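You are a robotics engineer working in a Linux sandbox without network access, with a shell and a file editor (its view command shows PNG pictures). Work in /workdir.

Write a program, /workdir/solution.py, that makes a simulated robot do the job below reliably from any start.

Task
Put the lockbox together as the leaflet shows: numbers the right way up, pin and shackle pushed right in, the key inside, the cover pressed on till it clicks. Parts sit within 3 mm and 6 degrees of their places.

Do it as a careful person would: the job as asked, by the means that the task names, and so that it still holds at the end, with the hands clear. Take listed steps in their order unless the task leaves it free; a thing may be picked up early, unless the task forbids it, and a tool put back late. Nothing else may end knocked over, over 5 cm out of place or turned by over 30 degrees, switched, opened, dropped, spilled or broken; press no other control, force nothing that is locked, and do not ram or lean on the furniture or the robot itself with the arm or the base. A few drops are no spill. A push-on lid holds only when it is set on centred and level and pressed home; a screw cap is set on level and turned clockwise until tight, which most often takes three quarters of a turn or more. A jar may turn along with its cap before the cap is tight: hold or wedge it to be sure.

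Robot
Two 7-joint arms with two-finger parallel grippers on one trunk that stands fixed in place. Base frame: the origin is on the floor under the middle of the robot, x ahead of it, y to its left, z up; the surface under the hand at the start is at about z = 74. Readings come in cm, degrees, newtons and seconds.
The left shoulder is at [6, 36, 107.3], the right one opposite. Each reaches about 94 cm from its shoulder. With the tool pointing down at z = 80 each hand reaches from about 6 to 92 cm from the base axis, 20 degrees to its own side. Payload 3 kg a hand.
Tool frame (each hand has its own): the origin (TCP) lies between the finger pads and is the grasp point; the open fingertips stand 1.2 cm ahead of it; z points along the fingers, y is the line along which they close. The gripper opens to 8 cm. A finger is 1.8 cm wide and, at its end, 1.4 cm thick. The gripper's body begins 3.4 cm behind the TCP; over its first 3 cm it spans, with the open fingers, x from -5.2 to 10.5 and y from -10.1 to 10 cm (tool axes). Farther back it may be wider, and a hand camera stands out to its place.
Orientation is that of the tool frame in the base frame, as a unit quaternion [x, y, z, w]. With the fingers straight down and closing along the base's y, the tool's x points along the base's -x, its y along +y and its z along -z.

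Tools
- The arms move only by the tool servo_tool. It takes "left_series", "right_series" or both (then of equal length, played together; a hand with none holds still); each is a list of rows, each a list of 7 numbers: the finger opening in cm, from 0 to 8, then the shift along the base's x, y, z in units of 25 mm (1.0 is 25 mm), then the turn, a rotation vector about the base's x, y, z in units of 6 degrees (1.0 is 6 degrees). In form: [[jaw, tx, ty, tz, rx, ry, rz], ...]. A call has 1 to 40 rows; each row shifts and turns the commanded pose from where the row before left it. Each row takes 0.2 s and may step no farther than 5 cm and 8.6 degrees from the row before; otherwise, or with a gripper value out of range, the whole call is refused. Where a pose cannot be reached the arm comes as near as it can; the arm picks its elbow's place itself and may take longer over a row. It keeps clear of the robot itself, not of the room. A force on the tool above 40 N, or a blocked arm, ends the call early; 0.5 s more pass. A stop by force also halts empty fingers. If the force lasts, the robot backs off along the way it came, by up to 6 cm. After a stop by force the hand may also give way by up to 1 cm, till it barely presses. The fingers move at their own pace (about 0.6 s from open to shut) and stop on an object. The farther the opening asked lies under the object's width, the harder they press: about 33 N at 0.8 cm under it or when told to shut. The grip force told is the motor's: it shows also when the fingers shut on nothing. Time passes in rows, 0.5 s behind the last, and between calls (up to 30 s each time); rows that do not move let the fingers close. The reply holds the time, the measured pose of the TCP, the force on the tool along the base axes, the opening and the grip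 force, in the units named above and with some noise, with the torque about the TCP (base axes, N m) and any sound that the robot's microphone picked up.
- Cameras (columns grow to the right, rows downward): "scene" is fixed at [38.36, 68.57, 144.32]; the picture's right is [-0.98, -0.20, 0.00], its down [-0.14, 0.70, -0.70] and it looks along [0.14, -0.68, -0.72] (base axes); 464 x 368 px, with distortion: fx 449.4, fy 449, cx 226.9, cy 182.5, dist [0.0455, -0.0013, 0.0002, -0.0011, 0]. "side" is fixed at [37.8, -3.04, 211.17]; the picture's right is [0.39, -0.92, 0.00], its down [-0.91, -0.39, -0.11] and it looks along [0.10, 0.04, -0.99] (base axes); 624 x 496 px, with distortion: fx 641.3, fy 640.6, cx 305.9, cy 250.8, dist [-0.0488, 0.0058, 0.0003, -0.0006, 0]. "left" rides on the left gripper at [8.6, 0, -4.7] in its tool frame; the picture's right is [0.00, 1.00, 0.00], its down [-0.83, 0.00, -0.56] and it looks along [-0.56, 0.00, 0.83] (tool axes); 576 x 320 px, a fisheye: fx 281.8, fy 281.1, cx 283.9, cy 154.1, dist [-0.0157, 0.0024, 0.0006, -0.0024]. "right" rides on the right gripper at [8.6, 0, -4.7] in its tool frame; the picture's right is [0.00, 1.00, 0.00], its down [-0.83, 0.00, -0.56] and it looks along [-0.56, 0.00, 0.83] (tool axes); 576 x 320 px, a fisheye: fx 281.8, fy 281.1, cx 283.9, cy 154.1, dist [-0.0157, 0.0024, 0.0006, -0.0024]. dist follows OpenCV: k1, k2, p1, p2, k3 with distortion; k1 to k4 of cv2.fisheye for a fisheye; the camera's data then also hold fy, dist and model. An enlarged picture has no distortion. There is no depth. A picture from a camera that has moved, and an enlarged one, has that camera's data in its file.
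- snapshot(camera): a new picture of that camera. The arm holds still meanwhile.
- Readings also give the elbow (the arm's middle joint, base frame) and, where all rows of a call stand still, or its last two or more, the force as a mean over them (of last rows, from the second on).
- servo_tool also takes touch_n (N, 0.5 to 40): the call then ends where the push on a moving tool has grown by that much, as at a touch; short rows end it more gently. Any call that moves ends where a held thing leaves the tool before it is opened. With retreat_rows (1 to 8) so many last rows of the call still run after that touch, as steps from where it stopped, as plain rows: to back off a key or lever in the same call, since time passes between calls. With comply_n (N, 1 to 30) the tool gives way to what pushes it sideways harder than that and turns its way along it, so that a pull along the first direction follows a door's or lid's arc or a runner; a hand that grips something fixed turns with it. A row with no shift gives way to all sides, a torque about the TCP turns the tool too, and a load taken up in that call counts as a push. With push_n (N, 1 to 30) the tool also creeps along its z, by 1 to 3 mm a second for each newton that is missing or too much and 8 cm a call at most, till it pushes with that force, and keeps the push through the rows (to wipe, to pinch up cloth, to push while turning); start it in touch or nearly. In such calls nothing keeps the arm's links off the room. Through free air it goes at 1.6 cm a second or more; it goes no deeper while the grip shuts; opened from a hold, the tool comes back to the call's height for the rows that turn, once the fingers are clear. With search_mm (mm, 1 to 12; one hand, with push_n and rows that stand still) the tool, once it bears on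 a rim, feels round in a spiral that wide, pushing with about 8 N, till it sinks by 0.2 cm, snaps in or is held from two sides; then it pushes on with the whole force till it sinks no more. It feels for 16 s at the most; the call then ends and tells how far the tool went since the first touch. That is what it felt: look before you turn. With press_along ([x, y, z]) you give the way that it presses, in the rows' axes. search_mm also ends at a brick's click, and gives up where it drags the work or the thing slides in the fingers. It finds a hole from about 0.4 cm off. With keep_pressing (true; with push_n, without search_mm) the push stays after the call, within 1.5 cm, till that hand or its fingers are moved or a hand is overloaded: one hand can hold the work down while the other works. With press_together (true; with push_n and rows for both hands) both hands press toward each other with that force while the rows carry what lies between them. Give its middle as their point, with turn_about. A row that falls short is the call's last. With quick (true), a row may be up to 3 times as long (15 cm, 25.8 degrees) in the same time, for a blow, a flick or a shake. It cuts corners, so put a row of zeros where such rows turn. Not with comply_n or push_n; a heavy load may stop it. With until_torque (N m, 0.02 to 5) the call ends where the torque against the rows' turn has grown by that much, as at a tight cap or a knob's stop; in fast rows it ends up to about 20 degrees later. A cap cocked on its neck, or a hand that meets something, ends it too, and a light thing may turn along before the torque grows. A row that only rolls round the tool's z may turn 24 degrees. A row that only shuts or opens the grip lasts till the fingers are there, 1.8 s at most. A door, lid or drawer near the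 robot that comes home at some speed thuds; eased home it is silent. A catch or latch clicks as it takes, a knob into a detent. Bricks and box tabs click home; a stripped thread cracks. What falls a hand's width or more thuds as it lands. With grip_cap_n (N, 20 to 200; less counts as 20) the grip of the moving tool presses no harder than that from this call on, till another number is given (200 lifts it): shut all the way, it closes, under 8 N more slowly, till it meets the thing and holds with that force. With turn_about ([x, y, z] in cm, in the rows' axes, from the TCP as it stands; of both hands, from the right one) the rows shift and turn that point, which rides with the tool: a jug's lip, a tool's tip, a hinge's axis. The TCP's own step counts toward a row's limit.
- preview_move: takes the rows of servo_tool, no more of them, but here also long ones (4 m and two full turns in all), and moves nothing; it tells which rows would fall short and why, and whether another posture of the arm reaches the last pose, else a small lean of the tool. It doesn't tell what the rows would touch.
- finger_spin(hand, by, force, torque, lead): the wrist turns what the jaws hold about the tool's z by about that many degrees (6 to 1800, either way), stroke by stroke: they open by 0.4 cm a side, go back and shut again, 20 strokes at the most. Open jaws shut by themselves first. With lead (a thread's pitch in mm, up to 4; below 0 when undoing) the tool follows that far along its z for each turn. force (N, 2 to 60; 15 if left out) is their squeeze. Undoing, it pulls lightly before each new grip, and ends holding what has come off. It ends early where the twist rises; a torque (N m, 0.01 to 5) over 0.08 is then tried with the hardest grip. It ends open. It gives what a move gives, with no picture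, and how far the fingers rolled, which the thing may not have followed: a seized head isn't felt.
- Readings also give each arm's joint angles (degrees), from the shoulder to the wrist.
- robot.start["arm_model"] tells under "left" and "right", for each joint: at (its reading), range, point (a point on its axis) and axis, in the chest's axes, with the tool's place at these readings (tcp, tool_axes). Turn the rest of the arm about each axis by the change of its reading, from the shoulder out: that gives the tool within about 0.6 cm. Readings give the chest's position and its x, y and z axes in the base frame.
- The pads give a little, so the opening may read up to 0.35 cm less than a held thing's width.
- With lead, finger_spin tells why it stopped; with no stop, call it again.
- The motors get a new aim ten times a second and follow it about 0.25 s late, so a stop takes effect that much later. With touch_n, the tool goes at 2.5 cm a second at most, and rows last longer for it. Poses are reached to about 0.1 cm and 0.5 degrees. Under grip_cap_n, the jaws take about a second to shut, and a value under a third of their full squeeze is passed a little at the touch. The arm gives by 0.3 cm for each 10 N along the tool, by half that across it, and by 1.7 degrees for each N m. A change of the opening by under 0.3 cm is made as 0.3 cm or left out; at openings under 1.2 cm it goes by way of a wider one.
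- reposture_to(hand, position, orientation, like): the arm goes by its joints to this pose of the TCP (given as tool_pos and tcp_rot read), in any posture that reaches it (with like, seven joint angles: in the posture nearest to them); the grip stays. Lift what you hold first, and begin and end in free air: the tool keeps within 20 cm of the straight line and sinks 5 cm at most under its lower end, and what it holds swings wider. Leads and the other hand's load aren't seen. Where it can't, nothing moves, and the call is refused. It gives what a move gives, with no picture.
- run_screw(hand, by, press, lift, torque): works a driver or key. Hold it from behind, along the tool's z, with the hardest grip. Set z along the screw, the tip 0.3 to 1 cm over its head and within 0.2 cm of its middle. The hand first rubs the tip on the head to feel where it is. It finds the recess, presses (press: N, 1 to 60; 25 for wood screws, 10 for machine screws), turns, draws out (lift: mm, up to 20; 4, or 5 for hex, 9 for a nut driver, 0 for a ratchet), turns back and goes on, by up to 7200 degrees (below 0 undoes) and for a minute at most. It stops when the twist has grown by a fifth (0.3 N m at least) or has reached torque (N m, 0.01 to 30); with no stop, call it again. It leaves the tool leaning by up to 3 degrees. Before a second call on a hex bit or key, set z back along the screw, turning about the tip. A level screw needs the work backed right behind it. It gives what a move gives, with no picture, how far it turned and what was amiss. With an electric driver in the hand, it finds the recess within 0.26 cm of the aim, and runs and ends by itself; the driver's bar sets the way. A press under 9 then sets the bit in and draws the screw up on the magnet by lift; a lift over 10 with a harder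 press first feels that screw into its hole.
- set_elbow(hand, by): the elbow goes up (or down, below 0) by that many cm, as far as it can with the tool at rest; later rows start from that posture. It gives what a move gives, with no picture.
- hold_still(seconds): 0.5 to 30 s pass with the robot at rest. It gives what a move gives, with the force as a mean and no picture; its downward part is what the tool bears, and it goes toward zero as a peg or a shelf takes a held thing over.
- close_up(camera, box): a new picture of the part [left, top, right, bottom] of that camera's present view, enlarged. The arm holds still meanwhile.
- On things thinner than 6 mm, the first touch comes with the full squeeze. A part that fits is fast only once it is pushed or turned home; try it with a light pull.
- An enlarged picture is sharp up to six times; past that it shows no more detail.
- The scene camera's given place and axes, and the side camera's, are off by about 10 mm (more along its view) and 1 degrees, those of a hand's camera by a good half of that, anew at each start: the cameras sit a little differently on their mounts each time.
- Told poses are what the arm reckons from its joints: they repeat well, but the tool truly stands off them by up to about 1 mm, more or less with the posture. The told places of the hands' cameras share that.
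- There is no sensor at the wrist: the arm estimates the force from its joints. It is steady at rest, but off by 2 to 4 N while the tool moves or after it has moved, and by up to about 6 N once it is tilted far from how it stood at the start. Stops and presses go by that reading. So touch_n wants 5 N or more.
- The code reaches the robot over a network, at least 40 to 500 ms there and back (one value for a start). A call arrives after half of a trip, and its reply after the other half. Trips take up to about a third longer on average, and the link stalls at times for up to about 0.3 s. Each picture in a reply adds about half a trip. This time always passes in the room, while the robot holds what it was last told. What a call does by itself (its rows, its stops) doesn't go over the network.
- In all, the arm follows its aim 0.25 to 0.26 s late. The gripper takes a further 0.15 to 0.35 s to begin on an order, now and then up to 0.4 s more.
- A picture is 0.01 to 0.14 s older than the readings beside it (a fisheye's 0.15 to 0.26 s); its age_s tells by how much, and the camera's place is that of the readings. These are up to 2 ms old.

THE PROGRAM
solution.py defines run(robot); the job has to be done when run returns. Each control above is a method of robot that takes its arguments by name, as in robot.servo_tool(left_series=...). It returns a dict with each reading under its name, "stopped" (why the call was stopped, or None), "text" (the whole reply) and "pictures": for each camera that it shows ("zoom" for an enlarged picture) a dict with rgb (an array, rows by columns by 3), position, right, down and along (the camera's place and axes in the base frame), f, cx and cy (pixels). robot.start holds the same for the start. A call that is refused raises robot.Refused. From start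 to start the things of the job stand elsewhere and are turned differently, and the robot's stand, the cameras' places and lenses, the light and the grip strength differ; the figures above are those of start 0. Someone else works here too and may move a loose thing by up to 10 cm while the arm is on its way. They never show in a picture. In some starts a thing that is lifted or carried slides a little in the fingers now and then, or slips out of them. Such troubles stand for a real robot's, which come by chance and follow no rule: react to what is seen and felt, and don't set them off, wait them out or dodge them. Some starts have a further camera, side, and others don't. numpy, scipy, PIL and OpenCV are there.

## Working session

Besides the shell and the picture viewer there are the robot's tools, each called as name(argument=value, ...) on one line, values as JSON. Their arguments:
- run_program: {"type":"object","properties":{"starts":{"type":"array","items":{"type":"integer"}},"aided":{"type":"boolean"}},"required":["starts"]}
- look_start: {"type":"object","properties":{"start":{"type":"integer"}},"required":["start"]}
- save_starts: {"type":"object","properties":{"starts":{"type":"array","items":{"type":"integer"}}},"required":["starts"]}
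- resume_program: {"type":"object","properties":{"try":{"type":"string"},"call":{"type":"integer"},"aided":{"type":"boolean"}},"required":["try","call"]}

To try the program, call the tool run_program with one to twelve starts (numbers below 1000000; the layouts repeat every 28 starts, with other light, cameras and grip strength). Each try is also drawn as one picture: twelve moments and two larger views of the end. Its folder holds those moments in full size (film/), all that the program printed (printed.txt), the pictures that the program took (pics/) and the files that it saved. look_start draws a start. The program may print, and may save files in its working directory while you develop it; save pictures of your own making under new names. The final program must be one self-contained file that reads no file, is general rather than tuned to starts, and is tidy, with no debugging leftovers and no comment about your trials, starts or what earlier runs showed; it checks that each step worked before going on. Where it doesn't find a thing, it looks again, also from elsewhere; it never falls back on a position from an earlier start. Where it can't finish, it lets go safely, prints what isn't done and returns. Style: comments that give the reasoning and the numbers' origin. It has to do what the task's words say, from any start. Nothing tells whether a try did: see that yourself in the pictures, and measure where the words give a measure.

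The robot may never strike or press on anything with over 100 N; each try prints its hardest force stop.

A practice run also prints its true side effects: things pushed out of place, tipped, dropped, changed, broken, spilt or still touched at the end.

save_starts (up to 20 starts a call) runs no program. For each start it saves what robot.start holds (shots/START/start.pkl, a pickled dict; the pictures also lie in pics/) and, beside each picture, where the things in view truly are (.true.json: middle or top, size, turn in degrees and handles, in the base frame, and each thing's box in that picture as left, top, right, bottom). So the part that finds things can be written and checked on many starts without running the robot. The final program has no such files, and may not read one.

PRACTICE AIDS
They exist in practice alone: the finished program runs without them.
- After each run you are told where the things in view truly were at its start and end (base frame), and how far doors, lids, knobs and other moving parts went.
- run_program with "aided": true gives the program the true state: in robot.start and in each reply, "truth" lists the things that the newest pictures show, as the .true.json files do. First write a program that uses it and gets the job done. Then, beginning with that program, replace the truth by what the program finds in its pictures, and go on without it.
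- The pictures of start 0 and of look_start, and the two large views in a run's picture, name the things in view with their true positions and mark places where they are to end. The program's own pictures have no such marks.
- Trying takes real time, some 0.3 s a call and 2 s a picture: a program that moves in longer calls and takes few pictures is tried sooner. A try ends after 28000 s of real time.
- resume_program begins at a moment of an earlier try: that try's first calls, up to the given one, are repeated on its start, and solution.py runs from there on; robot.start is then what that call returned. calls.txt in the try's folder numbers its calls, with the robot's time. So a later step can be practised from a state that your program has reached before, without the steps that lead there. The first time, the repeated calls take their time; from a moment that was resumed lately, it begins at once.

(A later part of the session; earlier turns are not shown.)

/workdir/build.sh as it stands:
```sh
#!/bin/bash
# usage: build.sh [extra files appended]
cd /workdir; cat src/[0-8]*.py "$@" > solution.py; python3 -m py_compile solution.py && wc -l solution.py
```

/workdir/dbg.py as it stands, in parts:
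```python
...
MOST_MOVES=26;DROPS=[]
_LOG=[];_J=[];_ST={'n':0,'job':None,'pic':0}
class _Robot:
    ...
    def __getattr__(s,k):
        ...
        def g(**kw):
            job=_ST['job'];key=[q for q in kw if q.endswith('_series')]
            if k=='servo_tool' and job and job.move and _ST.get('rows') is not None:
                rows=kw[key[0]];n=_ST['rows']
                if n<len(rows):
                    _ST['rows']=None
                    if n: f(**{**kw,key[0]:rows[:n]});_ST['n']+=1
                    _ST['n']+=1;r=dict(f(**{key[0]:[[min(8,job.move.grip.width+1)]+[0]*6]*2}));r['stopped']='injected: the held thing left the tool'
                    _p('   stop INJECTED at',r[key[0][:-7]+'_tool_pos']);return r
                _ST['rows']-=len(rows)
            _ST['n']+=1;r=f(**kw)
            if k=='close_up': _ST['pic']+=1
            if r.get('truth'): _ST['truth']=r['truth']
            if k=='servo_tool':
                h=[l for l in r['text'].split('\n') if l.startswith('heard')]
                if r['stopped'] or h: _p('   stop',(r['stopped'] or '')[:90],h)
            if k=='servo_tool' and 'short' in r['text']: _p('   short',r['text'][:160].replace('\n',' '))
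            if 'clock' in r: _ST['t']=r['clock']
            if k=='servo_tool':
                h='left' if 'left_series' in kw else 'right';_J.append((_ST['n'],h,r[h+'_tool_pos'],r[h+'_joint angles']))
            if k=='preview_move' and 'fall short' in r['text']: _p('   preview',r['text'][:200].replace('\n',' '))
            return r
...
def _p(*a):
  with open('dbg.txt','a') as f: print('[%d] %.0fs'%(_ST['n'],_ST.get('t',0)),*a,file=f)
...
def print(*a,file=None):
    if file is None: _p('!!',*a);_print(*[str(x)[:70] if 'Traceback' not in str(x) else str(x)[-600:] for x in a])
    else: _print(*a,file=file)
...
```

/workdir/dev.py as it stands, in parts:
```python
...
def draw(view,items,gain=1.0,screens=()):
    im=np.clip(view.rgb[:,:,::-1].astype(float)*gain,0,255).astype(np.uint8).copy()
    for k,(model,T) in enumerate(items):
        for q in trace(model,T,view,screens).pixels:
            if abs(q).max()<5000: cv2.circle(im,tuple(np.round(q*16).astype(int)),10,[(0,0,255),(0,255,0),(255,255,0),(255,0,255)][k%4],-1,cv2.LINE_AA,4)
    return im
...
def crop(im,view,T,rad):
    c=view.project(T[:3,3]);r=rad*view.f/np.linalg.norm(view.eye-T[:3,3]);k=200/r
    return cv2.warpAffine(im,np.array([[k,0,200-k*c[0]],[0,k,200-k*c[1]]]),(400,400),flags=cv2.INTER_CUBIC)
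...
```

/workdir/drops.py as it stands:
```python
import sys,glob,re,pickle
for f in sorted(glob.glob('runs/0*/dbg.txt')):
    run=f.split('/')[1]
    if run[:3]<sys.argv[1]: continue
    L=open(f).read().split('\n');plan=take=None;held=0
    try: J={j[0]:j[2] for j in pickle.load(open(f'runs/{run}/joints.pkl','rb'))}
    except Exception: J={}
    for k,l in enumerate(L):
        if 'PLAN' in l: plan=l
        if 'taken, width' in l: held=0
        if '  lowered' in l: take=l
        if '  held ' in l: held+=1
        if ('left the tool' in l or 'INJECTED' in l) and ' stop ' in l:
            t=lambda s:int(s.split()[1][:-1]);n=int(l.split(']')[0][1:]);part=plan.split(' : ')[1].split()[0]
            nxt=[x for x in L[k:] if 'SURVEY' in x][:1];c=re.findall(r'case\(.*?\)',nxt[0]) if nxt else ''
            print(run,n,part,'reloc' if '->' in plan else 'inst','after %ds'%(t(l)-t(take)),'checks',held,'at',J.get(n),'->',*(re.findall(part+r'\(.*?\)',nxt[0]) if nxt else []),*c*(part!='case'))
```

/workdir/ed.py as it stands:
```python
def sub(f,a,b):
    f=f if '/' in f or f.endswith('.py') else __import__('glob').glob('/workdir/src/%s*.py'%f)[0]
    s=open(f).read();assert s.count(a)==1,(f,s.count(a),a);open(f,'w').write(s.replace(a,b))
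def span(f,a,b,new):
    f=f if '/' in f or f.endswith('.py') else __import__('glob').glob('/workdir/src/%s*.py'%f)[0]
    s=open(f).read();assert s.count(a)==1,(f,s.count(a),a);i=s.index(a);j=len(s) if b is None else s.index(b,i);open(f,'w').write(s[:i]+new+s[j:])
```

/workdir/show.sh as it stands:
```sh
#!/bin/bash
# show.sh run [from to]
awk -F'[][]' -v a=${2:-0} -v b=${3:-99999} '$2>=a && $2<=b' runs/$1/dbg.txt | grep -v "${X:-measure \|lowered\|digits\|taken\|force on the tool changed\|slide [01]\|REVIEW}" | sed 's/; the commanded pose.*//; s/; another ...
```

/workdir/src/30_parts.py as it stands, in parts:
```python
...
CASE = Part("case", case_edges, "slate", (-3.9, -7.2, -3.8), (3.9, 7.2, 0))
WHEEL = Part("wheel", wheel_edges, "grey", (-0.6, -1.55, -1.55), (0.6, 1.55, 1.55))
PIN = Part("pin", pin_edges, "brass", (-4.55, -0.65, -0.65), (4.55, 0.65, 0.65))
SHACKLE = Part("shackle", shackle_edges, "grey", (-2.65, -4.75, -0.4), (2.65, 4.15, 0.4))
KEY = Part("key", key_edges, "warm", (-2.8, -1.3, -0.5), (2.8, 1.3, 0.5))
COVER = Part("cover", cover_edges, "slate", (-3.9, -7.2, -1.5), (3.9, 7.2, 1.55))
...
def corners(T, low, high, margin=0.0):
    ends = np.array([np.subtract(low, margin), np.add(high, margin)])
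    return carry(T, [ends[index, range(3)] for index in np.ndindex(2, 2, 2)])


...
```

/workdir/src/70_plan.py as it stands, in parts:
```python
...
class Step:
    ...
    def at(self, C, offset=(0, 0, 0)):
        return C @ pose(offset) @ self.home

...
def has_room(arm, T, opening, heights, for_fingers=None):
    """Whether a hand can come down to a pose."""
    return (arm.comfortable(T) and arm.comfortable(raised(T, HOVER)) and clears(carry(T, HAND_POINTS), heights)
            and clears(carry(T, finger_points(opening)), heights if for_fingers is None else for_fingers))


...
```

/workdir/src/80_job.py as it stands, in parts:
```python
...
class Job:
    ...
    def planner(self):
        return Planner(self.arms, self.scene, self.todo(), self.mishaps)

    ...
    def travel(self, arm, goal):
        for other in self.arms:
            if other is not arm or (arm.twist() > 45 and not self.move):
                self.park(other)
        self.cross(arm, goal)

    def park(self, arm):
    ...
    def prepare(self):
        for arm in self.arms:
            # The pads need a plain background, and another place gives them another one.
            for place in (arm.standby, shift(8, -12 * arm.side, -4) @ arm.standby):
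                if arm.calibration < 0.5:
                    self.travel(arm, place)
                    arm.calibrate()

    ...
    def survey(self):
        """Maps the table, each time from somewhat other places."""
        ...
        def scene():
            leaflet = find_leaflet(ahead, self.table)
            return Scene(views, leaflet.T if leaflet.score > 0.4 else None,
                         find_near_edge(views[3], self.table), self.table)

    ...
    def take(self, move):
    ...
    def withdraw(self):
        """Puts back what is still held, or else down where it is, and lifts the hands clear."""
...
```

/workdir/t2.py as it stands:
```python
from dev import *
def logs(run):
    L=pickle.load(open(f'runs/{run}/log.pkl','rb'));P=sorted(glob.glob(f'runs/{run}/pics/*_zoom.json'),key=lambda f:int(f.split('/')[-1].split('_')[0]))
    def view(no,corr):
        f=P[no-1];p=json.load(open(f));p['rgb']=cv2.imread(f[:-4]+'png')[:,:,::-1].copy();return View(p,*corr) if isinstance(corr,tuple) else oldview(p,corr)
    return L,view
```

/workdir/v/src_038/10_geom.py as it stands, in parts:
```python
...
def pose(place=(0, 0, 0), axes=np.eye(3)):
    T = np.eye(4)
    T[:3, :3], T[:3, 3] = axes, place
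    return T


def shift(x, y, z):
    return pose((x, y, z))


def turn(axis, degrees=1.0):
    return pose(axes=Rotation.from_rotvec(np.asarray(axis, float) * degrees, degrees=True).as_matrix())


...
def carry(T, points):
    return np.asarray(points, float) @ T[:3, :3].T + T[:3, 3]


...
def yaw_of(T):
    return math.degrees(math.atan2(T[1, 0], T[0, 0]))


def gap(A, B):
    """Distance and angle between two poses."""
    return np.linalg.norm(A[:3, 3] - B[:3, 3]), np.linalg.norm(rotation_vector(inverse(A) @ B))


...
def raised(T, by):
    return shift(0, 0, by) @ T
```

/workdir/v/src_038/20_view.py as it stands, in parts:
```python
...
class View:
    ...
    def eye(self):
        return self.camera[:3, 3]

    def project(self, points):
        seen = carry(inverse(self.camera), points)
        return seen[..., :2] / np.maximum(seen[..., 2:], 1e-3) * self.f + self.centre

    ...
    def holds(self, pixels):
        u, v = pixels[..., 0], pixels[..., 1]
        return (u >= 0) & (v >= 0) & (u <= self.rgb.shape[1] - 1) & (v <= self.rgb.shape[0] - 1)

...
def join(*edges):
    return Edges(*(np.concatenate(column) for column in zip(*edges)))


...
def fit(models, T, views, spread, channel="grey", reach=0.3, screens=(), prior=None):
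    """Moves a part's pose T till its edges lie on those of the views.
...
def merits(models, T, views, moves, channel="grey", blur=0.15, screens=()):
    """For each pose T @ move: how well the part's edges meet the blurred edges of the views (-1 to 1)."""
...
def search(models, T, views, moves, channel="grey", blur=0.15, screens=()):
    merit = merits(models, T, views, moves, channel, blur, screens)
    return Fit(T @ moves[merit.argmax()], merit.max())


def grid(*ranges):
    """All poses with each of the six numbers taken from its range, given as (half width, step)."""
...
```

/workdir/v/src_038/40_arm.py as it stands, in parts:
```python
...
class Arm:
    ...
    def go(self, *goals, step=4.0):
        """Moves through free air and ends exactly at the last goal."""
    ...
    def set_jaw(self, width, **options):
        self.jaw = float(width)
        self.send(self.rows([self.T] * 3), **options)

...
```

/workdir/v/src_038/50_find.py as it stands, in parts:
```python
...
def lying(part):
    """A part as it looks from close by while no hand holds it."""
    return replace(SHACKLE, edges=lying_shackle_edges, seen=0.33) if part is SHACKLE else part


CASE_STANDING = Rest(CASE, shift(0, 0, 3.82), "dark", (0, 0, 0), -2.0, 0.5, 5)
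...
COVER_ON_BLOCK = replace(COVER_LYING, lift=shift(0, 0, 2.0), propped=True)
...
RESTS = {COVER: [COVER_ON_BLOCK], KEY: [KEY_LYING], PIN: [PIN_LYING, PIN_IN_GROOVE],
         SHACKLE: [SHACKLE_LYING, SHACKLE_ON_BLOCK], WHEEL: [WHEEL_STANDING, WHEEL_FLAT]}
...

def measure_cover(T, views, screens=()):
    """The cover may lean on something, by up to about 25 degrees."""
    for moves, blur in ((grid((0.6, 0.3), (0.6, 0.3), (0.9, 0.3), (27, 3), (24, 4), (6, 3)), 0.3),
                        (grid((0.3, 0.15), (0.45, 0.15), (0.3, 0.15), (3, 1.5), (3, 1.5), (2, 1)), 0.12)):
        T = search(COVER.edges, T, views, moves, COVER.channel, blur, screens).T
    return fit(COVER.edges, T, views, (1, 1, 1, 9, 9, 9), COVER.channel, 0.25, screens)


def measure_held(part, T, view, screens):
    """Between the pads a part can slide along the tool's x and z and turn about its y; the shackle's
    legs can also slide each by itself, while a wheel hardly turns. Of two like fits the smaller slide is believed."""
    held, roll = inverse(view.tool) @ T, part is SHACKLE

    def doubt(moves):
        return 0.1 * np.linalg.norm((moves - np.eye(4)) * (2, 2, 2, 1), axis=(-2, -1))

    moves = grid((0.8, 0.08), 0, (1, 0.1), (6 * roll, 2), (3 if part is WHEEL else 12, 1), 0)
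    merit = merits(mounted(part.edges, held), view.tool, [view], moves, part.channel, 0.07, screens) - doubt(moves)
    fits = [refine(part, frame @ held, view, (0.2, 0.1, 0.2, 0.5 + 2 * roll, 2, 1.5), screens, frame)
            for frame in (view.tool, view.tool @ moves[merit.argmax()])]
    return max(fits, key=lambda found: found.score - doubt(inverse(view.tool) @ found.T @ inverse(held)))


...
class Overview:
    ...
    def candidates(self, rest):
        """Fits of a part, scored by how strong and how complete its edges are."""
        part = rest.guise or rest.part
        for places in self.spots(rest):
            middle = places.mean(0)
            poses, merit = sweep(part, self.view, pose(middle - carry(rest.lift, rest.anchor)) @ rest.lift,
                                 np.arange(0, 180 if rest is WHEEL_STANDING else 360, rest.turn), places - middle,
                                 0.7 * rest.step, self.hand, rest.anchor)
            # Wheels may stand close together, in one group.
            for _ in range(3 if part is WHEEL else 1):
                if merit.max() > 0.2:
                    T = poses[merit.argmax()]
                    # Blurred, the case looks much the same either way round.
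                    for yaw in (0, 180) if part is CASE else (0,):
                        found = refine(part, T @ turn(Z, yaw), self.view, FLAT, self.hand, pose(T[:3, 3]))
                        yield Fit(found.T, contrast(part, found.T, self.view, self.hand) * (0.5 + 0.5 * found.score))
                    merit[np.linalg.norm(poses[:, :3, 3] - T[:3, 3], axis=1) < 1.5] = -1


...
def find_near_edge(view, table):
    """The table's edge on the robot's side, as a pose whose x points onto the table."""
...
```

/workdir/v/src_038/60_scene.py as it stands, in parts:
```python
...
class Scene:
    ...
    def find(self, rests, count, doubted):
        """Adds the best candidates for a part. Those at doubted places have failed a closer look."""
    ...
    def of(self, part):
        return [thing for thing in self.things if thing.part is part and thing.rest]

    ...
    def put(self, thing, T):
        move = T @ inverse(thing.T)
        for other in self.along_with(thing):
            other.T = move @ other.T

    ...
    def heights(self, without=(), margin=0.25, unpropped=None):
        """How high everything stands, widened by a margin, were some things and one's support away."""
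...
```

```bash
cd /workdir; export OMP_NUM_THREADS=1; python3 - <<'E'
from ed import *
sub('dbg.py',"if r.get('truth'): _ST['truth']=r['truth']","for t in r.get('truth') or (): _TRUTH[t['name']]=t")
sub('dbg.py',"_LOG=[];","_TRUTH={};_LOG=[];")
E
cat > stress.py <<'E'

# ===== stress prelude =====
STRESS=['key','pin','shackle','wheel'];ONLY_PICS=True;EDGE=(-2.5,1.2)
_work=Job.work
def _stress(job):
    rng=np.random.default_rng(int(sum(job.robot.start['pictures']['scene']['rgb'][50,50:90,1].astype(int))))
    for t in job.robot.start.get('truth') or (): _TRUTH[t['name']]=t
    job.prepare();job.survey();used=[]
    for name in STRESS:
        part={p.name:p for p in (KEY,PIN,SHACKLE,WHEEL,COVER)}[name]
        picks=sorted((m for t in job.scene.of(part) for m in job.planner().picks(t)),key=lambda m:m.cost)
        if not picks: _p('STRESS no pick',name);continue
        m=picks[0];heights=job.scene.heights([m.thing],1.0);goal=None
        for k in range(400):
            b=_TRUTH.get(rng.choice(['wheel holder']*3+['shackle block']))
            if not b: continue
            h=np.array(b['size'][:2])/2;p=rng.uniform(-1,1,2)*h;i=rng.integers(2);p[i]=rng.choice([-1,1])*(h[i]+rng.uniform(*EDGE))
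            c=carry(pose(b['centre'])@turn(Z,b['yaw']),[*p,0])
            T=shift(c[0],c[1],job.table+4.8-part.low[2])@turn(Z,rng.uniform(0,360))
            if any(np.linalg.norm(c[:2]-u)<8 for u in used) or any(np.linalg.norm(c[:2]-t.T[:2,3])<(10 if t.part in(CASE,COVER) else 6) for t in job.scene.things if t is not m.thing): continue
            if has_room(m.arm,T@m.grip.G,8.0,heights): goal=T;break
        if goal is None: _p('STRESS no place',name);continue
        try:
            job.take(m);job.travel(m.arm,goal@job.G);job.move=None;m.arm.set_jaw(8 if part is SHACKLE else m.grip.width+2.5)
            m.arm.go(raised(m.arm.T,4));used.append(c[:2]);_p('STRESS dropped',name,c,yaw_of(goal))
            job.scene.put(m.thing,raised(goal,-3))
        except Trouble as e:
            _p('STRESS',e);job.withdraw();job.survey()
    if ONLY_PICS:
        job.survey();job.survey()
        for a in job.arms: job.park(a)
        r=job.robot.snapshot(camera='scene');_LOG.append(dict(kind='truth',call=_ST['n'],truth=r['truth']))
    else: _work(job)
Job.work=_stress
E
./build.sh dbg.py stress.py
```

```text
2064 solution.py
```

run_program(starts=[0,1,2,3,5,6], aided=true)

```text
start 0: the program ran to its end; ended at 418 s after 310 calls; force stops 1, the hardest at 40 N; side effects: none; picture: runs/040_start0/film.png
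truly, at the start (base frame, cm): lockbox case middle [60.7, 0.2, 75.9], turned 89.0 degrees; number wheel middle [49.8, -18.0, 75.5], turned -166.0 degrees; number wheel middle [44.5, -7.4, 75.5], turned -142.0 degrees; number wheel middle [57.9, 15.0, 75.5], turned -71.0 degrees; axle pin middle [59.7, -18.5, 75.5], turned -91.0 degrees; steel shackle middle [76.9, -18.9, 76.2], turned -68.0 degrees; door key middle [45.2, 4.3, 74.5], turned 174.0 degrees; lockbox cover middle [53.1, 33.0, 76.2], turned -178.0 degrees; cover rest block middle [54.1, 27.2, 75.2], turned -91.0 degrees; leaflet middle [85.3, 12.0, 87.3], turned -89.0 degrees; wheel holder middle [62.6, -14.4, 74.8], turned -91.0 degrees; shackle block middle [75.6, -19.4, 74.9], turned -68.0 degrees
truly, at the end (base frame, cm): lockbox case middle [60.7, 0.2, 75.9], turned 89.0 degrees; number wheel middle [49.8, -18.0, 75.5], turned -166.0 degrees; number wheel middle [44.5, -7.4, 75.5], turned -142.0 degrees; number wheel middle [58.2, -20.0, 77.2], turned 50.0 degrees; axle pin middle [56.5, -10.4, 75.6], turned 158.0 degrees; steel shackle middle [67.3, -21.4, 75.6], turned 66.0 degrees; door key middle [67.9, -12.1, 76.1], turned 42.0 degrees; lockbox cover middle [53.1, 33.0, 76.2], turned -178.0 degrees; cover rest block middle [54.1, 27.2, 75.2], turned -91.0 degrees
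not done: wheel 1, wheel 2, wheel 3, pin, shackle, key, cover

start 1: the program ran to its end; ended at 520 s after 352 calls; force stops 0; side effects: none; picture: runs/040_start1/film.png
truly, at the start (base frame, cm): lockbox case middle [69.4, 14.2, 75.9], turned 99.0 degrees; number wheel middle [68.0, 2.6, 75.5], turned -168.0 degrees; number wheel middle [62.6, 4.3, 75.5], turned -151.0 degrees; number wheel middle [71.3, -17.5, 75.5], turned 58.0 degrees; axle pin middle [40.6, -11.6, 74.5], turned 48.0 degrees; steel shackle middle [76.7, -5.0, 76.2], turned -77.0 degrees; door key middle [55.1, 24.1, 74.5], turned -18.0 degrees; lockbox cover middle [52.2, 30.1, 75.6], turned 22.0 degrees; cover rest block middle [67.0, 29.0, 75.2], turned -90.0 degrees; wheel holder middle [61.0, -15.0, 74.8], turned -90.0 degrees; shackle block middle [75.5, -5.3, 74.9], turned -77.0 degrees
truly, at the end (base frame, cm): lockbox case middle [69.4, 14.2, 75.9], turned 99.0 degrees; number wheel middle [68.0, 2.6, 75.5], turned -168.0 degrees; number wheel middle [64.9, -1.0, 75.5], turned -147.0 degrees; number wheel middle [71.3, -17.5, 75.5], turned 58.0 degrees; axle pin middle [61.2, -10.4, 76.1], turned 154.0 degrees; steel shackle middle [57.5, -20.4, 75.2], turned 175.0 degrees; door key middle [55.1, 24.1, 74.5], turned -18.0 degrees; lockbox cover middle [52.2, 30.1, 75.6], turned 22.0 degrees
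not done: wheel 1, wheel 2, wheel 3, pin, shackle, key, cover

start 2: the program ran to its end; ended at 401 s after 299 calls; force stops 1, the hardest at 40 N; side effects: none; picture: runs/040_start2/film.png
truly, at the start (base frame, cm): lockbox case middle [64.4, 7.2, 75.9], turned -59.0 degrees; number wheel middle [37.1, 3.4, 75.5], turned -150.0 degrees; number wheel middle [50.9, 9.8, 75.5], turned -157.0 degrees; number wheel middle [41.7, -15.0, 75.5], turned 178.0 degrees; axle pin middle [54.8, -28.9, 74.5], turned 93.0 degrees; steel shackle middle [70.5, -12.2, 76.2], turned -99.0 degrees; door key middle [50.3, 16.5, 74.5], turned 67.0 degrees; lockbox cover middle [63.4, 20.9, 75.2], turned 79.0 degrees; cover rest block middle [62.0, 34.0, 75.2], turned -90.0 degrees; wheel holder middle [56.0, -10.0, 74.8], turned -90.0 degrees; shackle block middle [69.2, -12.0, 74.9], turned -99.0 degrees; leaflet middle [88.7, 14.2, 87.3], turned -93.0 degrees
truly, at the end (base frame, cm): lockbox case middle [64.4, 7.2, 75.9], turned -59.0 degrees; number wheel middle [37.1, 3.4, 75.5], turned -150.0 degrees; number wheel middle [67.9, -9.4, 77.4], turned 28.0 degrees; number wheel middle [41.7, -15.0, 75.5], turned 178.0 degrees; axle pin middle [49.5, -17.2, 74.5], turned 110.0 degrees; steel shackle middle [53.4, -4.7, 76.0], turned 114.0 degrees; door key middle [59.4, -13.9, 76.1], turned -73.0 degrees; lockbox cover middle [63.4, 20.9, 75.2], turned 79.0 degrees; cover rest block middle [62.0, 34.0, 75.2], turned -90.0 degrees
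not done: wheel 1, wheel 2, wheel 3, pin, shackle, key, cover

start 3: the program ran to its end; ended at 374 s after 264 calls; force stops 0; side effects: none; picture: runs/040_start3/film.png
truly, at the start (base frame, cm): lockbox case middle [78.0, 6.8, 75.9], turned -64.0 degrees; number wheel middle [72.5, 17.1, 75.5], turned 87.0 degrees; number wheel middle [70.8, -25.5, 75.5], turned 99.0 degrees; number wheel middle [53.8, -7.1, 75.5], turned -175.0 degrees; axle pin middle [47.1, -20.7, 74.5], turned 31.0 degrees; steel shackle middle [82.3, -12.4, 76.2], turned -117.0 degrees; door key middle [53.6, 1.4, 74.5], turned -147.0 degrees; lockbox cover middle [69.7, 28.2, 76.4], turned -1.0 degrees; wheel holder middle [66.0, -15.0, 74.8], turned -90.0 degrees; cover rest block middle [74.7, 32.7, 75.2], turned -67.0 degrees; shackle block middle [81.1, -11.8, 74.9], turned -117.0 degrees
truly, at the end (base frame, cm): lockbox case middle [78.0, 6.8, 75.9], turned -64.0 degrees; number wheel middle [72.5, 17.1, 75.5], turned 87.0 degrees; number wheel middle [70.8, -25.5, 75.5], turned 99.0 degrees; number wheel middle [75.7, -15.0, 75.5], turned 149.0 degrees; axle pin middle [63.8, -22.8, 74.5], turned 170.0 degrees; steel shackle middle [83.3, -11.3, 76.4], turned -67.0 degrees; door key middle [63.2, -13.6, 76.1], turned 85.0 degrees; lockbox cover middle [69.7, 28.2, 76.4], turned -1.0 degrees; shackle block middle [81.1, -11.8, 74.9], turned -117.0 degrees; wheel holder middle [66.0, -15.0, 74.8], turned -90.0 degrees; leaflet middle [103.8, -1.9, 87.3], turned -87.0 degrees; cover rest block middle [74.7, 32.7, 75.2], turned -67.0 degrees
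in run
    job.work()
    ~~~~~~~~^^
  File "solution.py", line 2060, in _stress
    job.survey();job.survey()
                 ~~~~~~~~~~^^
  File "solution.py", line 1989, in g
    r=f(s,*a,**k)
  File "solution.py", line 1584, in survey
    self.review(right, [step for step in todo if step.part is todo[0].part])
    ~~~~~~~~~~~^^^^^^^^^^^^^^^^^^^^^^^^^^^^^^^^^^^^^^^^^^^^^^^^^^^^^^^^^^^^^
  File "solution.py", line 1989, in g
    r=f(s,*a,**k)
  File "solution.py", line 1624, in review
    raise Trouble("the case isn't where it was seen")
<run_path>.Trouble: the case isn't where it was seen

start 5: the program ran to its end; ended at 390 s after 326 calls; force stops 0; side effects: lockbox wheel0 on the floor; picture: runs/040_start5/film.png
truly, at the start (base frame, cm): lockbox case middle [63.2, 16.8, 75.9], turned 180.0 degrees; number wheel middle [61.5, -28.3, 75.5], turned -144.0 degrees; number wheel middle [78.0, -9.3, 75.5], turned 82.0 degrees; number wheel middle [62.1, 5.2, 75.5], turned 179.0 degrees; axle pin middle [52.2, -30.5, 74.5], turned -78.0 degrees; steel shackle middle [88.1, -23.4, 76.2], turned -75.0 degrees; door key middle [76.3, 11.7, 74.5], turned 48.0 degrees; lockbox cover middle [76.6, 26.3, 76.5], turned -86.0 degrees; wheel holder middle [71.0, -20.0, 74.8], turned -90.0 degrees; cover rest block middle [76.6, 26.3, 75.2], turned -86.0 degrees; shackle block middle [86.8, -23.8, 74.9], turned -75.0 degrees
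truly, at the end (base frame, cm): lockbox case middle [63.2, 16.8, 75.9], turned 180.0 degrees; number wheel middle [-60.7, -116.3, 1.5], turned 98.0 degrees; number wheel middle [78.0, -9.3, 75.5], turned 82.0 degrees; number wheel middle [62.1, 5.2, 75.5], turned 179.0 degrees; axle pin middle [53.2, -30.4, 74.5], turned -71.0 degrees; steel shackle middle [67.3, -22.4, 76.0], turned -57.0 degrees; door key middle [67.1, -12.7, 76.0], turned -134.0 degrees; lockbox cover middle [76.6, 26.3, 76.5], turned -86.0 degrees
not done: wheel 1, wheel 2, wheel 3, pin, shackle, key, cover

start 6: the program ran to its end; ended at 391 s after 308 calls; force stops 0; side effects: none; picture: runs/040_start6/film.png
truly, at the start (base frame, cm): lockbox case middle [75.2, 12.6, 75.9], turned 67.0 degrees; number wheel middle [46.0, -13.4, 75.5], turned 0.0 degrees; number wheel middle [59.9, 21.6, 75.5], turned -146.0 degrees; number wheel middle [76.2, -19.2, 75.5], turned -80.0 degrees; axle pin middle [64.5, -23.9, 74.5], turned 126.0 degrees; steel shackle middle [77.1, -7.7, 76.2], turned -98.0 degrees; door key middle [54.7, 27.9, 74.5], turned -12.0 degrees; lockbox cover middle [66.8, 37.2, 76.3], turned 157.0 degrees; cover rest block middle [64.7, 43.7, 75.2], turned -100.0 degrees; wheel holder middle [61.0, -5.0, 74.8], turned -90.0 degrees; leaflet middle [98.3, 20.9, 87.3], turned -96.0 degrees
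truly, at the end (base frame, cm): lockbox case middle [75.2, 12.6, 75.9], turned 67.0 degrees; number wheel middle [46.0, -13.4, 75.5], turned 0.0 degrees; number wheel middle [69.4, -11.8, 74.6], turned -175.0 degrees; number wheel middle [76.2, -19.2, 75.5], turned -80.0 degrees; axle pin middle [68.7, 6.3, 74.5], turned 158.0 degrees; steel shackle middle [56.3, -13.7, 75.4], turned -15.0 degrees; door key middle [52.7, -0.7, 74.5], turned -148.0 degrees; lockbox cover middle [66.8, 37.2, 76.3], turned 157.0 degrees; cover rest block middle [64.7, 43.7, 75.2], turned -100.0 degrees
not done: wheel 1, wheel 2, wheel 3, pin, shackle, key, cover
```

```bash
cd /workdir; export OMP_NUM_THREADS=1; for s in 0 1 2 3 5 6; do echo == $s; grep "STRESS\|SURVEY\|!!" runs/040_start$s/dbg.txt | cut -c1-190 | grep -v Traceback; done; X=zzz ./show.sh 040_start3 240 | head; python3 drops.py 30 | tail -30
```

```text
== 0
[61] 66s SURVEY case(60.8 0.2 88) cover(53.1 33.0 -177) key(45.3 4.3 174) pin(59.8 -18.4 -91) shackle(77.1 -18.9 -68) wheel(44.6 -7.5 35) wheel(57.9 14.9 109) wheel(49.8 -18.1 11)
[87] 115s STRESS dropped key [ 67.86 -12.01  74.8 ] 42.08199605473654
[112] 154s STRESS dropped pin [56.79 -9.92 74.8 ] 169.11281153995944
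[139] 196s STRESS dropped shackle [ 67.03 -21.28  74.8 ] 66.32918869329376
[163] 238s STRESS dropped wheel [ 58.19 -19.95  74.8 ] 49.61876765077942
[237] 323s SURVEY case(60.8 0.2 88) cover(53.1 33.0 -177) key(68.8 -13.0 41) pin(56.8 -10.0 164) wheel(44.5 -7.4 36) wheel(49.8 -18.0 12) wheel(58.6 -21.1 50)
[305] 402s SURVEY case(60.8 0.2 88) cover(53.2 33.0 -177) key(68.8 -12.5 41) pin(56.7 -10.5 156) wheel(44.6 -7.4 37) wheel(49.9 -18.0 14) wheel(67.0 -5.1 97)
[310] 418s !! not done: wheel 1, wheel 2, wheel 3, pin, shackle, key, cover
== 1
[63] 77s SURVEY case(69.5 14.2 98) cover(52.2 30.1 22) pin(40.6 -11.7 47) shackle(77.1 -5.1 -76) wheel(62.7 4.2 28) wheel(68.0 2.7 12) wheel(71.1 -17.6 60)
[63] 77s STRESS no pick key
[88] 127s STRESS dropped pin [ 61.08 -10.44  74.8 ] 154.2480783725044
[117] 173s STRESS dropped shackle [ 55.73 -21.89  74.8 ] -136.8845327620444
[139] 208s STRESS the left hand has lost what it held
[211] 309s SURVEY case(69.5 14.2 98) cover(52.2 30.1 22) pin(61.3 -10.3 152) shackle(57.6 -20.6 175) wheel(67.9 2.4 9) wheel(64.9 -1.1 28) wheel(71.2 -17.5 56)
[276] 402s SURVEY case(69.6 14.2 98) cover(52.3 30.2 22) pin(61.3 -10.1 152) shackle(57.5 -20.3 174) wheel(68.0 2.6 12) wheel(65.0 -1.0 34) wheel(71.2 -17.6 60)
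[346] 502s SURVEY case(69.5 14.1 98) cover(52.2 30.1 22) pin(61.5 -10.7 155) shackle(57.5 -20.4 175) wheel(68.0 2.5 12) wheel(65.0 -1.1 32) wheel(71.1 -17.6 60)
[352] 519s !! not done: wheel 1, wheel 2, wheel 3, pin, shackle, key, cover
== 2
[57] 67s SURVEY case(64.5 7.1 -59) cover(63.6 20.9 78) key(50.5 16.5 66) pin(54.7 -29.0 93) shackle(70.8 -12.2 -99) wheel(41.7 -15.0 -2) wheel(51.1 9.7 21) wheel(37.3 3.3 29)
[85] 118s STRESS dropped key [ 59.36 -13.91  74.8 ] -72.38222080745312
[114] 156s STRESS dropped pin [ 51.38 -15.84  74.8 ] 95.22655886697085
[139] 193s STRESS dropped shackle [53.2 -4.8 74.8] 114.08727581739713
[164] 239s STRESS dropped wheel [67.88 -9.38 74.9 ] 29.11051790431501
[227] 306s SURVEY case(64.5 7.1 -59) cover(63.5 20.9 78) key(59.8 -13.5 -73) pin(49.6 -17.2 109) shackle(53.3 -5.3 114) wheel(41.7 -15.0 -2) wheel(37.3 3.4 29) wheel(68.9 -10.2 28)
[294] 385s SURVEY case(64.5 7.1 -59) cover(63.5 20.8 79) key(60.9 -14.4 -75) pin(49.5 -17.2 109) shackle(53.4 -4.8 113) wheel(41.8 -15.0 -2) wheel(68.8 -8.3 29) wheel(37.3 3.3 28)
[299] 400s !! not done: wheel 1, wheel 2, wheel 3, pin, shackle, key, cover
== 3
[65] 78s SURVEY case(78.3 6.9 -64) cover(69.6 28.2 0) key(53.7 1.4 -146) pin(47.0 -20.8 31) shackle(82.8 -12.5 -116) wheel(54.0 -7.1 10) wheel(72.6 17.2 90) wheel(71.1 -25.4 107)
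[87] 119s STRESS dropped key [ 63.27 -13.7   74.8 ] 84.72947735456012
[113] 157s STRESS dropped pin [ 63.5  -22.72  74.8 ] 170.61613264136156
[137] 192s STRESS dropped shackle [ 83.5 -10.7  74.9] -65.11840926608524
[159] 227s STRESS dropped wheel [ 71.63 -19.14  74.8 ] 139.67294483920722
[222] 310s SURVEY case(78.3 6.9 -64) cover(70.1 28.3 0) key(63.9 -14.6 85) pin(63.7 -22.8 170) wheel(72.5 17.2 84) wheel(75.9 -14.9 145) wheel(70.7 -25.6 99)
== 5
[63] 66s SURVEY case(63.3 16.8 179) cover(76.7 26.4 -86) key(76.4 11.7 47) pin(52.2 -30.5 -78) shackle(88.3 -23.4 -74) wheel(62.1 5.4 0) wheel(77.9 -9.4 86) wheel(61.5 -28.4 34)
[91] 110s STRESS dropped key [ 67.58 -13.31  74.8 ] -102.46586879904403
[107] 131s STRESS the right hand has lost what it held
[145] 171s SURVEY case(63.3 16.8 179) cover(76.6 26.4 -86) key(68.0 -13.5 -115) pin(53.2 -30.4 -70) shackle(88.3 -23.3 -74) wheel(62.2 5.4 0) wheel(77.8 -9.3 85) wheel(61.5 -28.3 36)
[169] 206s STRESS dropped shackle [ 67.4  -22.43  74.8 ] -56.92341392357159
[190] 237s STRESS dropped wheel [ 73.56 -27.88  74.8 ] 39.74004750901907
[257] 305s SURVEY case(63.3 16.7 179) cover(76.3 26.3 -86) key(67.8 -13.3 -119) pin(53.2 -30.4 -71) shackle(68.3 -21.8 -56) wheel(62.1 5.2 -1) wheel(78.0 -9.2 87)
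[321] 378s SURVEY case(63.3 16.8 179) cover(76.6 26.3 -85) key(67.9 -13.4 -117) pin(53.2 -30.5 -71) shackle(68.2 -21.8 -56) wheel(62.1 5.3 0) wheel(77.9 -9.2 86) wheel(67.7 -26.1 125)
[326] 390s !! not done: wheel 1, wheel 2, wheel 3, pin, shackle, key, cover
== 6
[64] 66s SURVEY case(75.1 12.6 67) cover(66.9 37.2 157) key(54.7 27.8 -10) pin(64.7 -24.0 126) shackle(77.3 -7.7 -98) wheel(59.8 21.5 32) wheel(45.9 -13.3 1) wheel(76.0 -19.2 96)
[87] 108s STRESS dropped key [56.82 -0.69 74.8 ] -40.22446931809668
[115] 145s STRESS dropped pin [64.68  0.97 74.8 ] 160.59884417187104
[139] 176s STRESS dropped shackle [ 56.5  -13.03  74.8 ] -16.84245368434976
[163] 212s STRESS dropped wheel [65.35 -9.97 74.8 ] 144.5434296550878
[237] 294s SURVEY case(75.1 12.6 67) cover(66.8 37.2 157) key(52.6 -0.7 -145) pin(68.8 6.2 157) shackle(56.6 -13.1 -14) wheel(69.5 -11.9 31) wheel(45.8 -13.3 1) wheel(76.0 -19.1 96)
[303] 374s SURVEY case(75.1 12.6 67) cover(66.8 37.3 157) key(52.6 -0.8 -145) pin(68.7 6.2 157) shackle(56.6 -12.5 -14) wheel(69.3 -11.8 -21) wheel(46.1 -13.5 -1) wheel(76.0 -19.2 97)
[308] 391s !! not done: wheel 1, wheel 2, wheel 3, pin, shackle, key, cover
[250] 353s   unwound left [-9.4, -48.8, -10.9, 164.6, -9.2, 64.1, -12.3]
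[264] 374s   measure case 0.36 [-0.05 -0.17  0.04  0.03]
[264] 374s !! Traceback (most recent call last):
[264] 374s real 175s pics 46
```

```bash
cd /workdir; export OMP_NUM_THREADS=1; cat drops.py | head -20; cat > st.py <<'E'
from rs import *
NAMES={'door key':KEY,'axle pin':PIN,'steel shackle':SHACKLE,'number wheel':WHEEL}
TR={'040_start0':[(KEY,67.9,-12.1,76.1),(PIN,56.5,-10.4,75.6),(SHACKLE,67.3,-21.4,75.6),(WHEEL,58.2,-20,77.2)],
'040_start1':[(PIN,61.2,-10.4,76.1),(SHACKLE,57.5,-20.4,75.2)],
'040_start2':[(KEY,59.4,-13.9,76.1),(PIN,49.5,-17.2,74.5),(SHACKLE,53.4,-4.7,76),(WHEEL,67.9,-9.4,77.4)],
'040_start3':[(KEY,63.2,-13.6,76.1),(PIN,63.8,-22.8,74.5),(SHACKLE,83.3,-11.3,76.4),(WHEEL,75.7,-15,75.5)],
'040_start5':[(KEY,67.1,-12.7,76),(SHACKLE,67.3,-22.4,76)],
'040_start6':[(KEY,52.7,-.7,74.5),(PIN,68.7,6.3,74.5),(SHACKLE,56.3,-13.7,75.4),(WHEEL,69.4,-11.8,74.6)]}
def surveys(run):
    L,view=logs(run);S=[e for e in L if e['kind']=='survey']
    return [e['call'] for e in S if e['call']>200]
if __name__=='__main__':
  ims=[]
  for run,T in TR.items():
    L,view=logs(run);e=[e for e in L if e['kind']=='survey'][-1];vs=[view(*v) for v in e['views']]
    for p,*c in T:
        v=max(vs,key=lambda v:v.holds(v.project(np.array(c)+[[4,4,0],[-4,-4,0],[4,-4,0],[-4,4,0]])).sum()-np.linalg.norm(v.eye-c)/100)
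        ims.append(cv2.resize(crop(v.rgb[:,:,::-1].copy(),v,pose(c),7),(250,250)))
  cv2.imwrite('v/a.png',np.vstack([np.hstack(ims[k:k+5]) for k in range(0,20,5)]))
E
python3 st.py
```

```text
import sys,glob,re,pickle
for f in sorted(glob.glob('runs/0*/dbg.txt')):
    run=f.split('/')[1]
    if run[:3]<sys.argv[1]: continue
    L=open(f).read().split('\n');plan=take=None;held=0
    try: J={j[0]:j[2] for j in pickle.load(open(f'runs/{run}/joints.pkl','rb'))}
    except Exception: J={}
    for k,l in enumerate(L):
        if 'PLAN' in l: plan=l
        if 'taken, width' in l: held=0
        if '  lowered' in l: take=l
        if '  held ' in l: held+=1
        if ('left the tool' in l or 'INJECTED' in l) and ' stop ' in l:
            t=lambda s:int(s.split()[1][:-1]);n=int(l.split(']')[0][1:]);part=plan.split(' : ')[1].split()[0]
            nxt=[x for x in L[k:] if 'SURVEY' in x][:1];c=re.findall(r'case\(.*?\)',nxt[0]) if nxt else ''
            print(run,n,part,'reloc' if '->' in plan else 'inst','after %ds'%(t(l)-t(take)),'checks',held,'at',J.get(n),'->',*(re.findall(part+r'\(.*?\)',nxt[0]) if nxt else []),*c*(part!='case'))
```

View /workdir/v/a.png

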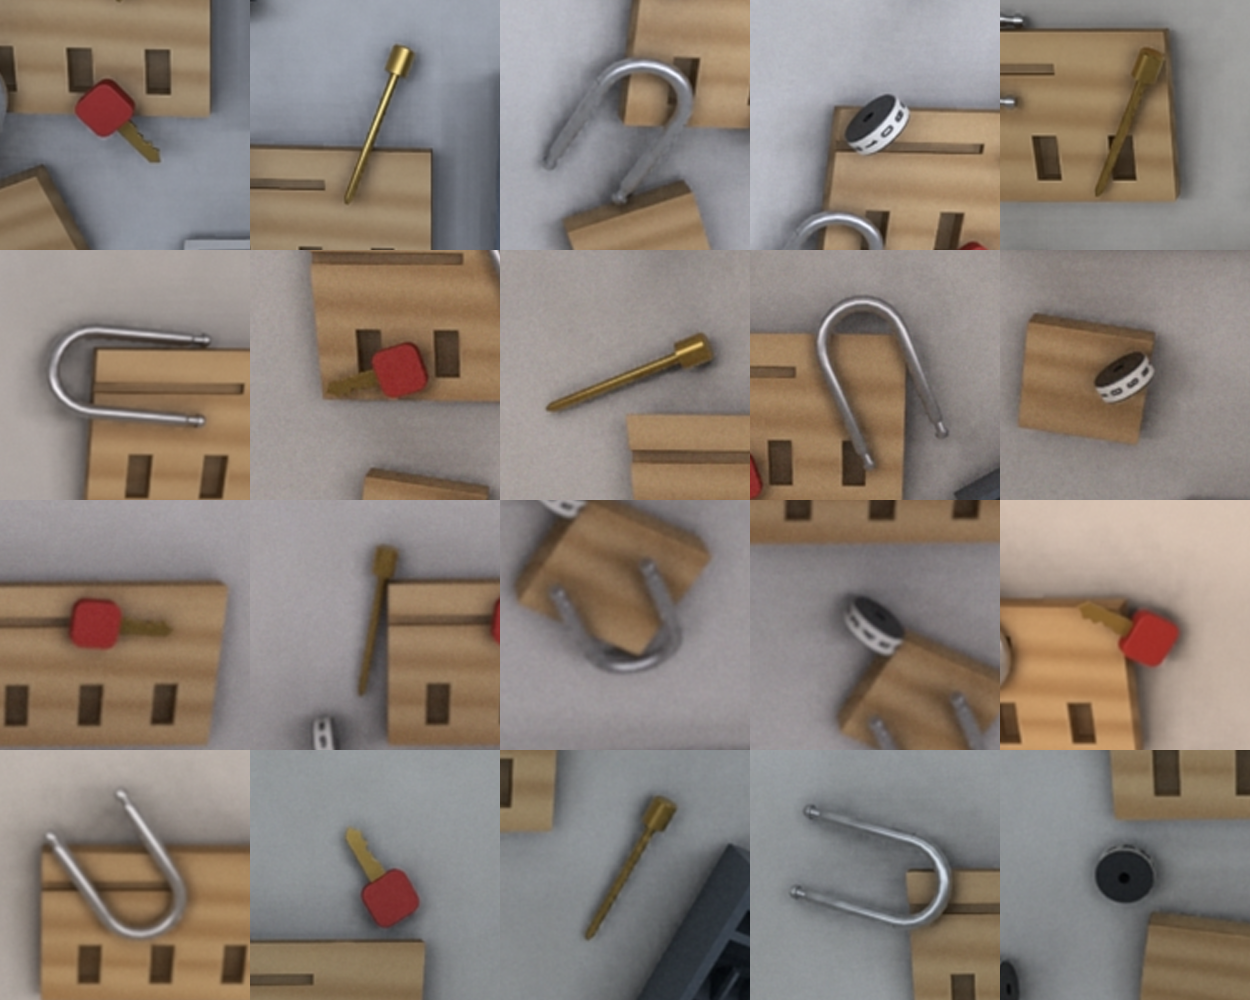

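View /workdir/runs/040_start3/n264_case.jpg

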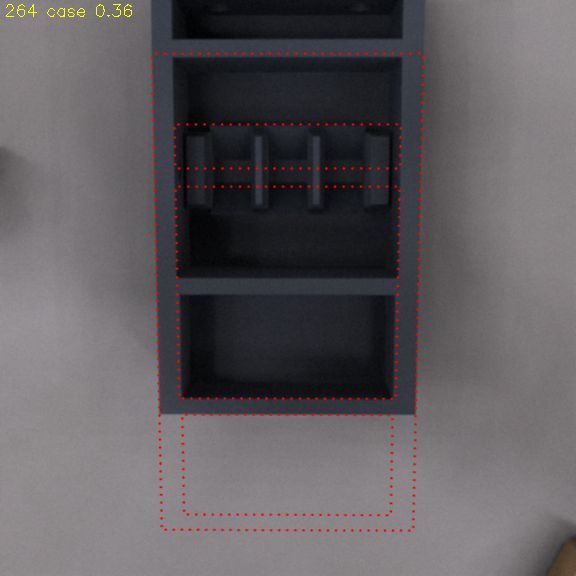

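```bash
cd /workdir; export OMP_NUM_THREADS=1; cp -r src v/src_040; python3 - <<'E'
from ed import *
sub('50','''            # Wheels may stand close together, in one group.
            for _ in range(3 if part is WHEEL else 1):''','''            # Wheels may stand close together, in one group, and the case's compartments look alike.
            for _ in range(3 if part in (WHEEL, CASE) else 1):''')
span('50','def measure_cover','def measure_held','''def measure_tilted(part, T, views, screens=()):
    """A part that may lean on something, by up to about 30 degrees, and is known to within 1 cm."""
    step = min(10.0, math.degrees(0.38 / np.linalg.norm(part.high[:2])))  # its ends then move by about the blur
    roll, yaw = 0 if part in (PIN, WHEEL) else 28, 28 if part is WHEEL else 2 * step
    across = 0.6 if part is COVER else 0.9
    for moves, blur in ((grid((across, 0.3), (across, 0.3), (0.9, 0.3), (roll, step), (28, 1.4 * step), (yaw, step)), 0.3),
                        (grid(*[(0.3, 0.15)] * 3, (step * bool(roll), step / 2), (step, step / 2), (step, step / 2)), 0.12)):
        T = search(lying(part).edges, T, views, moves, part.channel, blur, screens).T
    return fit(lying(part).edges, T, views, (1, 1, 1, 9 if roll else 0.01, 9, 9), part.channel, 0.25, screens)


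def measure_cover(T, views, screens=()):
    return measure_tilted(COVER, T, views, screens)


''')
E
cat > q.py <<'E'
from st import *
import time
def rs0(run,call):
    L,view=logs(run);e=[e for e in L if e['kind']=='survey' and e['call']==call][0]
    views=[view(*v) for v in e['views']]
    sc=Scene(views,None,find_near_edge(views[3],e['table']),e['table']);sc.find([CASE_STANDING],1,[]);sc.find([COVER_ON_BLOCK],1,[]);return sc
ims=[]
for run,TT in TR.items():
  for call in surveys(run)[-1:]:
    sc=rs0(run,call)
    for p,*c in TT:
        rests=RESTS[p]+[replace(r,lift=raised(r.lift,1.7),propped=True) for r in RESTS[p] if not r.propped]
        cs=sorted([(s,T,k) for k,r in enumerate(rests) for o in sc.overviews for T,s,_ in o.candidates(r)],key=lambda x:-x[0])
        good=[x for x in cs if np.linalg.norm(x[1][:2,3]-c[:2])<3];bad=[x for x in cs if np.linalg.norm(x[1][:2,3]-c[:2])>=3 and not(p is WHEEL and x[0]>.45)]
        out=[]
        for x in good[:1]+bad[:1]:
            s,T,k=x;ends=corners(T,p.low,p.high)
            near=sorted([o for o in sc.overviews if o.at(o.usable,ends).sum()>=6],key=lambda o:gap(o.view.camera,T)[0])[:3]
            vs=[o.view for o in near];hs=sum((o.hand for o in near),[]);t=time.time()
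            if not vs: out.append('none');continue
            f=measure_tilted(p,T,vs,hs);m=merits(lying(p).edges,f.T,vs,np.eye(4)[None],p.channel,.08,hs)[0]
            out.append('%.2f r%d n%d -> %.2f %.2f %s tilt %d %d %.1fs'%(s,k,len(vs),f.score,m,(f.T[:3,3]-c).round(1),*np.degrees(np.arcsin(f.T[2,:2])),time.time()-t))
            if x is (good or [0])[0]: ims.append(cv2.resize(crop(draw(vs[0],[(p.edges,f.T)]),vs[0],f.T,6),(250,250)))
        print(run[-6:],p.name,' | '.join(out),flush=True)
ims+=[ims[0]*0]*20
cv2.imwrite('v/a.png',np.vstack([np.hstack(ims[k:k+5]) for k in range(0,20,5)]))
E
time python3 q.py
```

```text
start0 key 0.82 r1 n2 -> 0.90 0.81 [0.  0.1 0.2] tilt 2 3 0.2s | 0.83 r1 n1 -> 1.00 0.83 [15.1 39.7 -0. ] tilt 0 -3 0.1s
start0 pin 0.58 r1 n2 -> 0.92 0.60 [ 0.1 -0.   0. ] tilt -13 0 0.1s | 0.13 r0 n1 -> 0.38 0.27 [29.4 37.6 -2.3] tilt 26 -2 0.0s
start0 shackle 0.14 r0 n2 -> 0.35 0.20 [-0.7  1.3  0. ] tilt -4 14 0.5s | 0.22 r1 n2 -> 0.27 0.18 [-12.1  46.8   1.6] tilt 23 21 0.5s
start0 wheel 0.46 r2 n2 -> 0.88 0.49 [ 0.   0.1 -0.1] tilt 0 0 0.1s | 0.45 r0 n2 -> 0.89 0.45 [-8.3  2.  -2. ] tilt 0 0 0.0s
start1 pin 0.43 r2 n2 -> 0.85 0.42 [ 0.2 -0.1 -0.1] tilt 3 0 0.1s | 0.16 r0 n2 -> 0.44 0.17 [-1.4  2.  -2.3] tilt -22 1 0.1s
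start1 shackle 0.74 r0 n3 -> 0.60 0.44 [ 0.  -0.2 -0.3] tilt -20 0 0.7s | 0.23 r0 n3 -> 0.46 0.34 [ 0.2  2.5 -0.2] tilt 15 -1 0.7s
start2 key 0.66 r1 n3 -> 0.76 0.60 [ 0.2 -0.1  0. ] tilt -3 1 0.3s
start2 pin 0.65 r0 n2 -> 0.88 0.66 [ 0.1  0.  -0.5] tilt 6 0 0.1s | 0.18 r0 n3 -> 0.32 0.23 [10.9  5.   1.4] tilt -3 0 0.1s
start2 shackle 0.50 r2 n2 -> 0.64 0.42 [-0.  -0.   0.2] tilt 1 3 0.5s | 0.18 r0 n1 -> 0.33 0.42 [34.2  5.5 -1.3] tilt -40 17 0.3s
start2 wheel 0.49 r2 n2 -> 0.81 0.52 [ 0.1 -0.  -0.2] tilt 1 0 0.1s | 0.44 r2 n3 -> 0.76 0.49 [-26.   -5.6  -1.9] tilt 1 0 0.1s
start3 key 0.60 r0 n2 -> 0.77 0.54 [ 0.4 -0.3 -0.7] tilt -24 -16 0.2s
start3 pin 0.53 r0 n1 -> 0.86 0.60 [ 0.2 -0.  -0.9] tilt 1 0 0.0s
start3 shackle 0.22 r1 n2 -> 0.49 0.22 [ 1.1 -0.1 -0.5] tilt 4 -22 0.5s | 0.16 r1 n2 -> 0.40 0.22 [-19.9  -3.3  -0.9] tilt -17 28 0.5s
start3 wheel 0.42 r0 n1 -> 0.80 0.48 [-0.4 -0.2  0.6] tilt -2 0 0.0s | 0.45 r0 n2 -> 0.78 0.48 [-3.1 32.2  0. ] tilt 0 0 0.1s
start5 key 0.67 r0 n2 -> 0.87 0.69 [0.1 0.  0.2] tilt 31 19 0.2s
start5 shackle 0.66 r2 n2 -> 0.72 0.53 [0.  0.1 0.2] tilt 0 -4 0.5s | 0.30 r0 n2 -> 0.40 0.27 [-1.  -2.4 -1.7] tilt -6 15 0.5s
start6 key 0.85 r0 n3 -> 0.96 0.84 [-0.1 -0.1 -0. ] tilt -3 -4 0.3s
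start6 pin 0.64 r0 n2 -> 0.85 0.68 [-0.1  0.  -0.1] tilt 3 0 0.1s | 0.12 r1 n2 -> 0.30 0.23 [-18.5  -8.4   0.5] tilt -32 0 0.1s
start6 shackle 0.68 r0 n3 -> 0.65 0.45 [-0.1  0.2 -0.2] tilt 3 12 0.8s | 0.14 r1 n2 -> 0.40 0.15 [ 1.5 13.2 -0.7] tilt 16 0 0.5s
start6 wheel 0.78 r1 n2 -> 0.63 0.60 [-0.2  0.   0. ] tilt 81 -2 0.1s | 0.43 r2 n2 -> 0.49 0.31 [ 5.3 -6.6  3.2] tilt -3 0 0.1s
real	1m35.615s
user	1m34.778s
sys	0m0.626s
```

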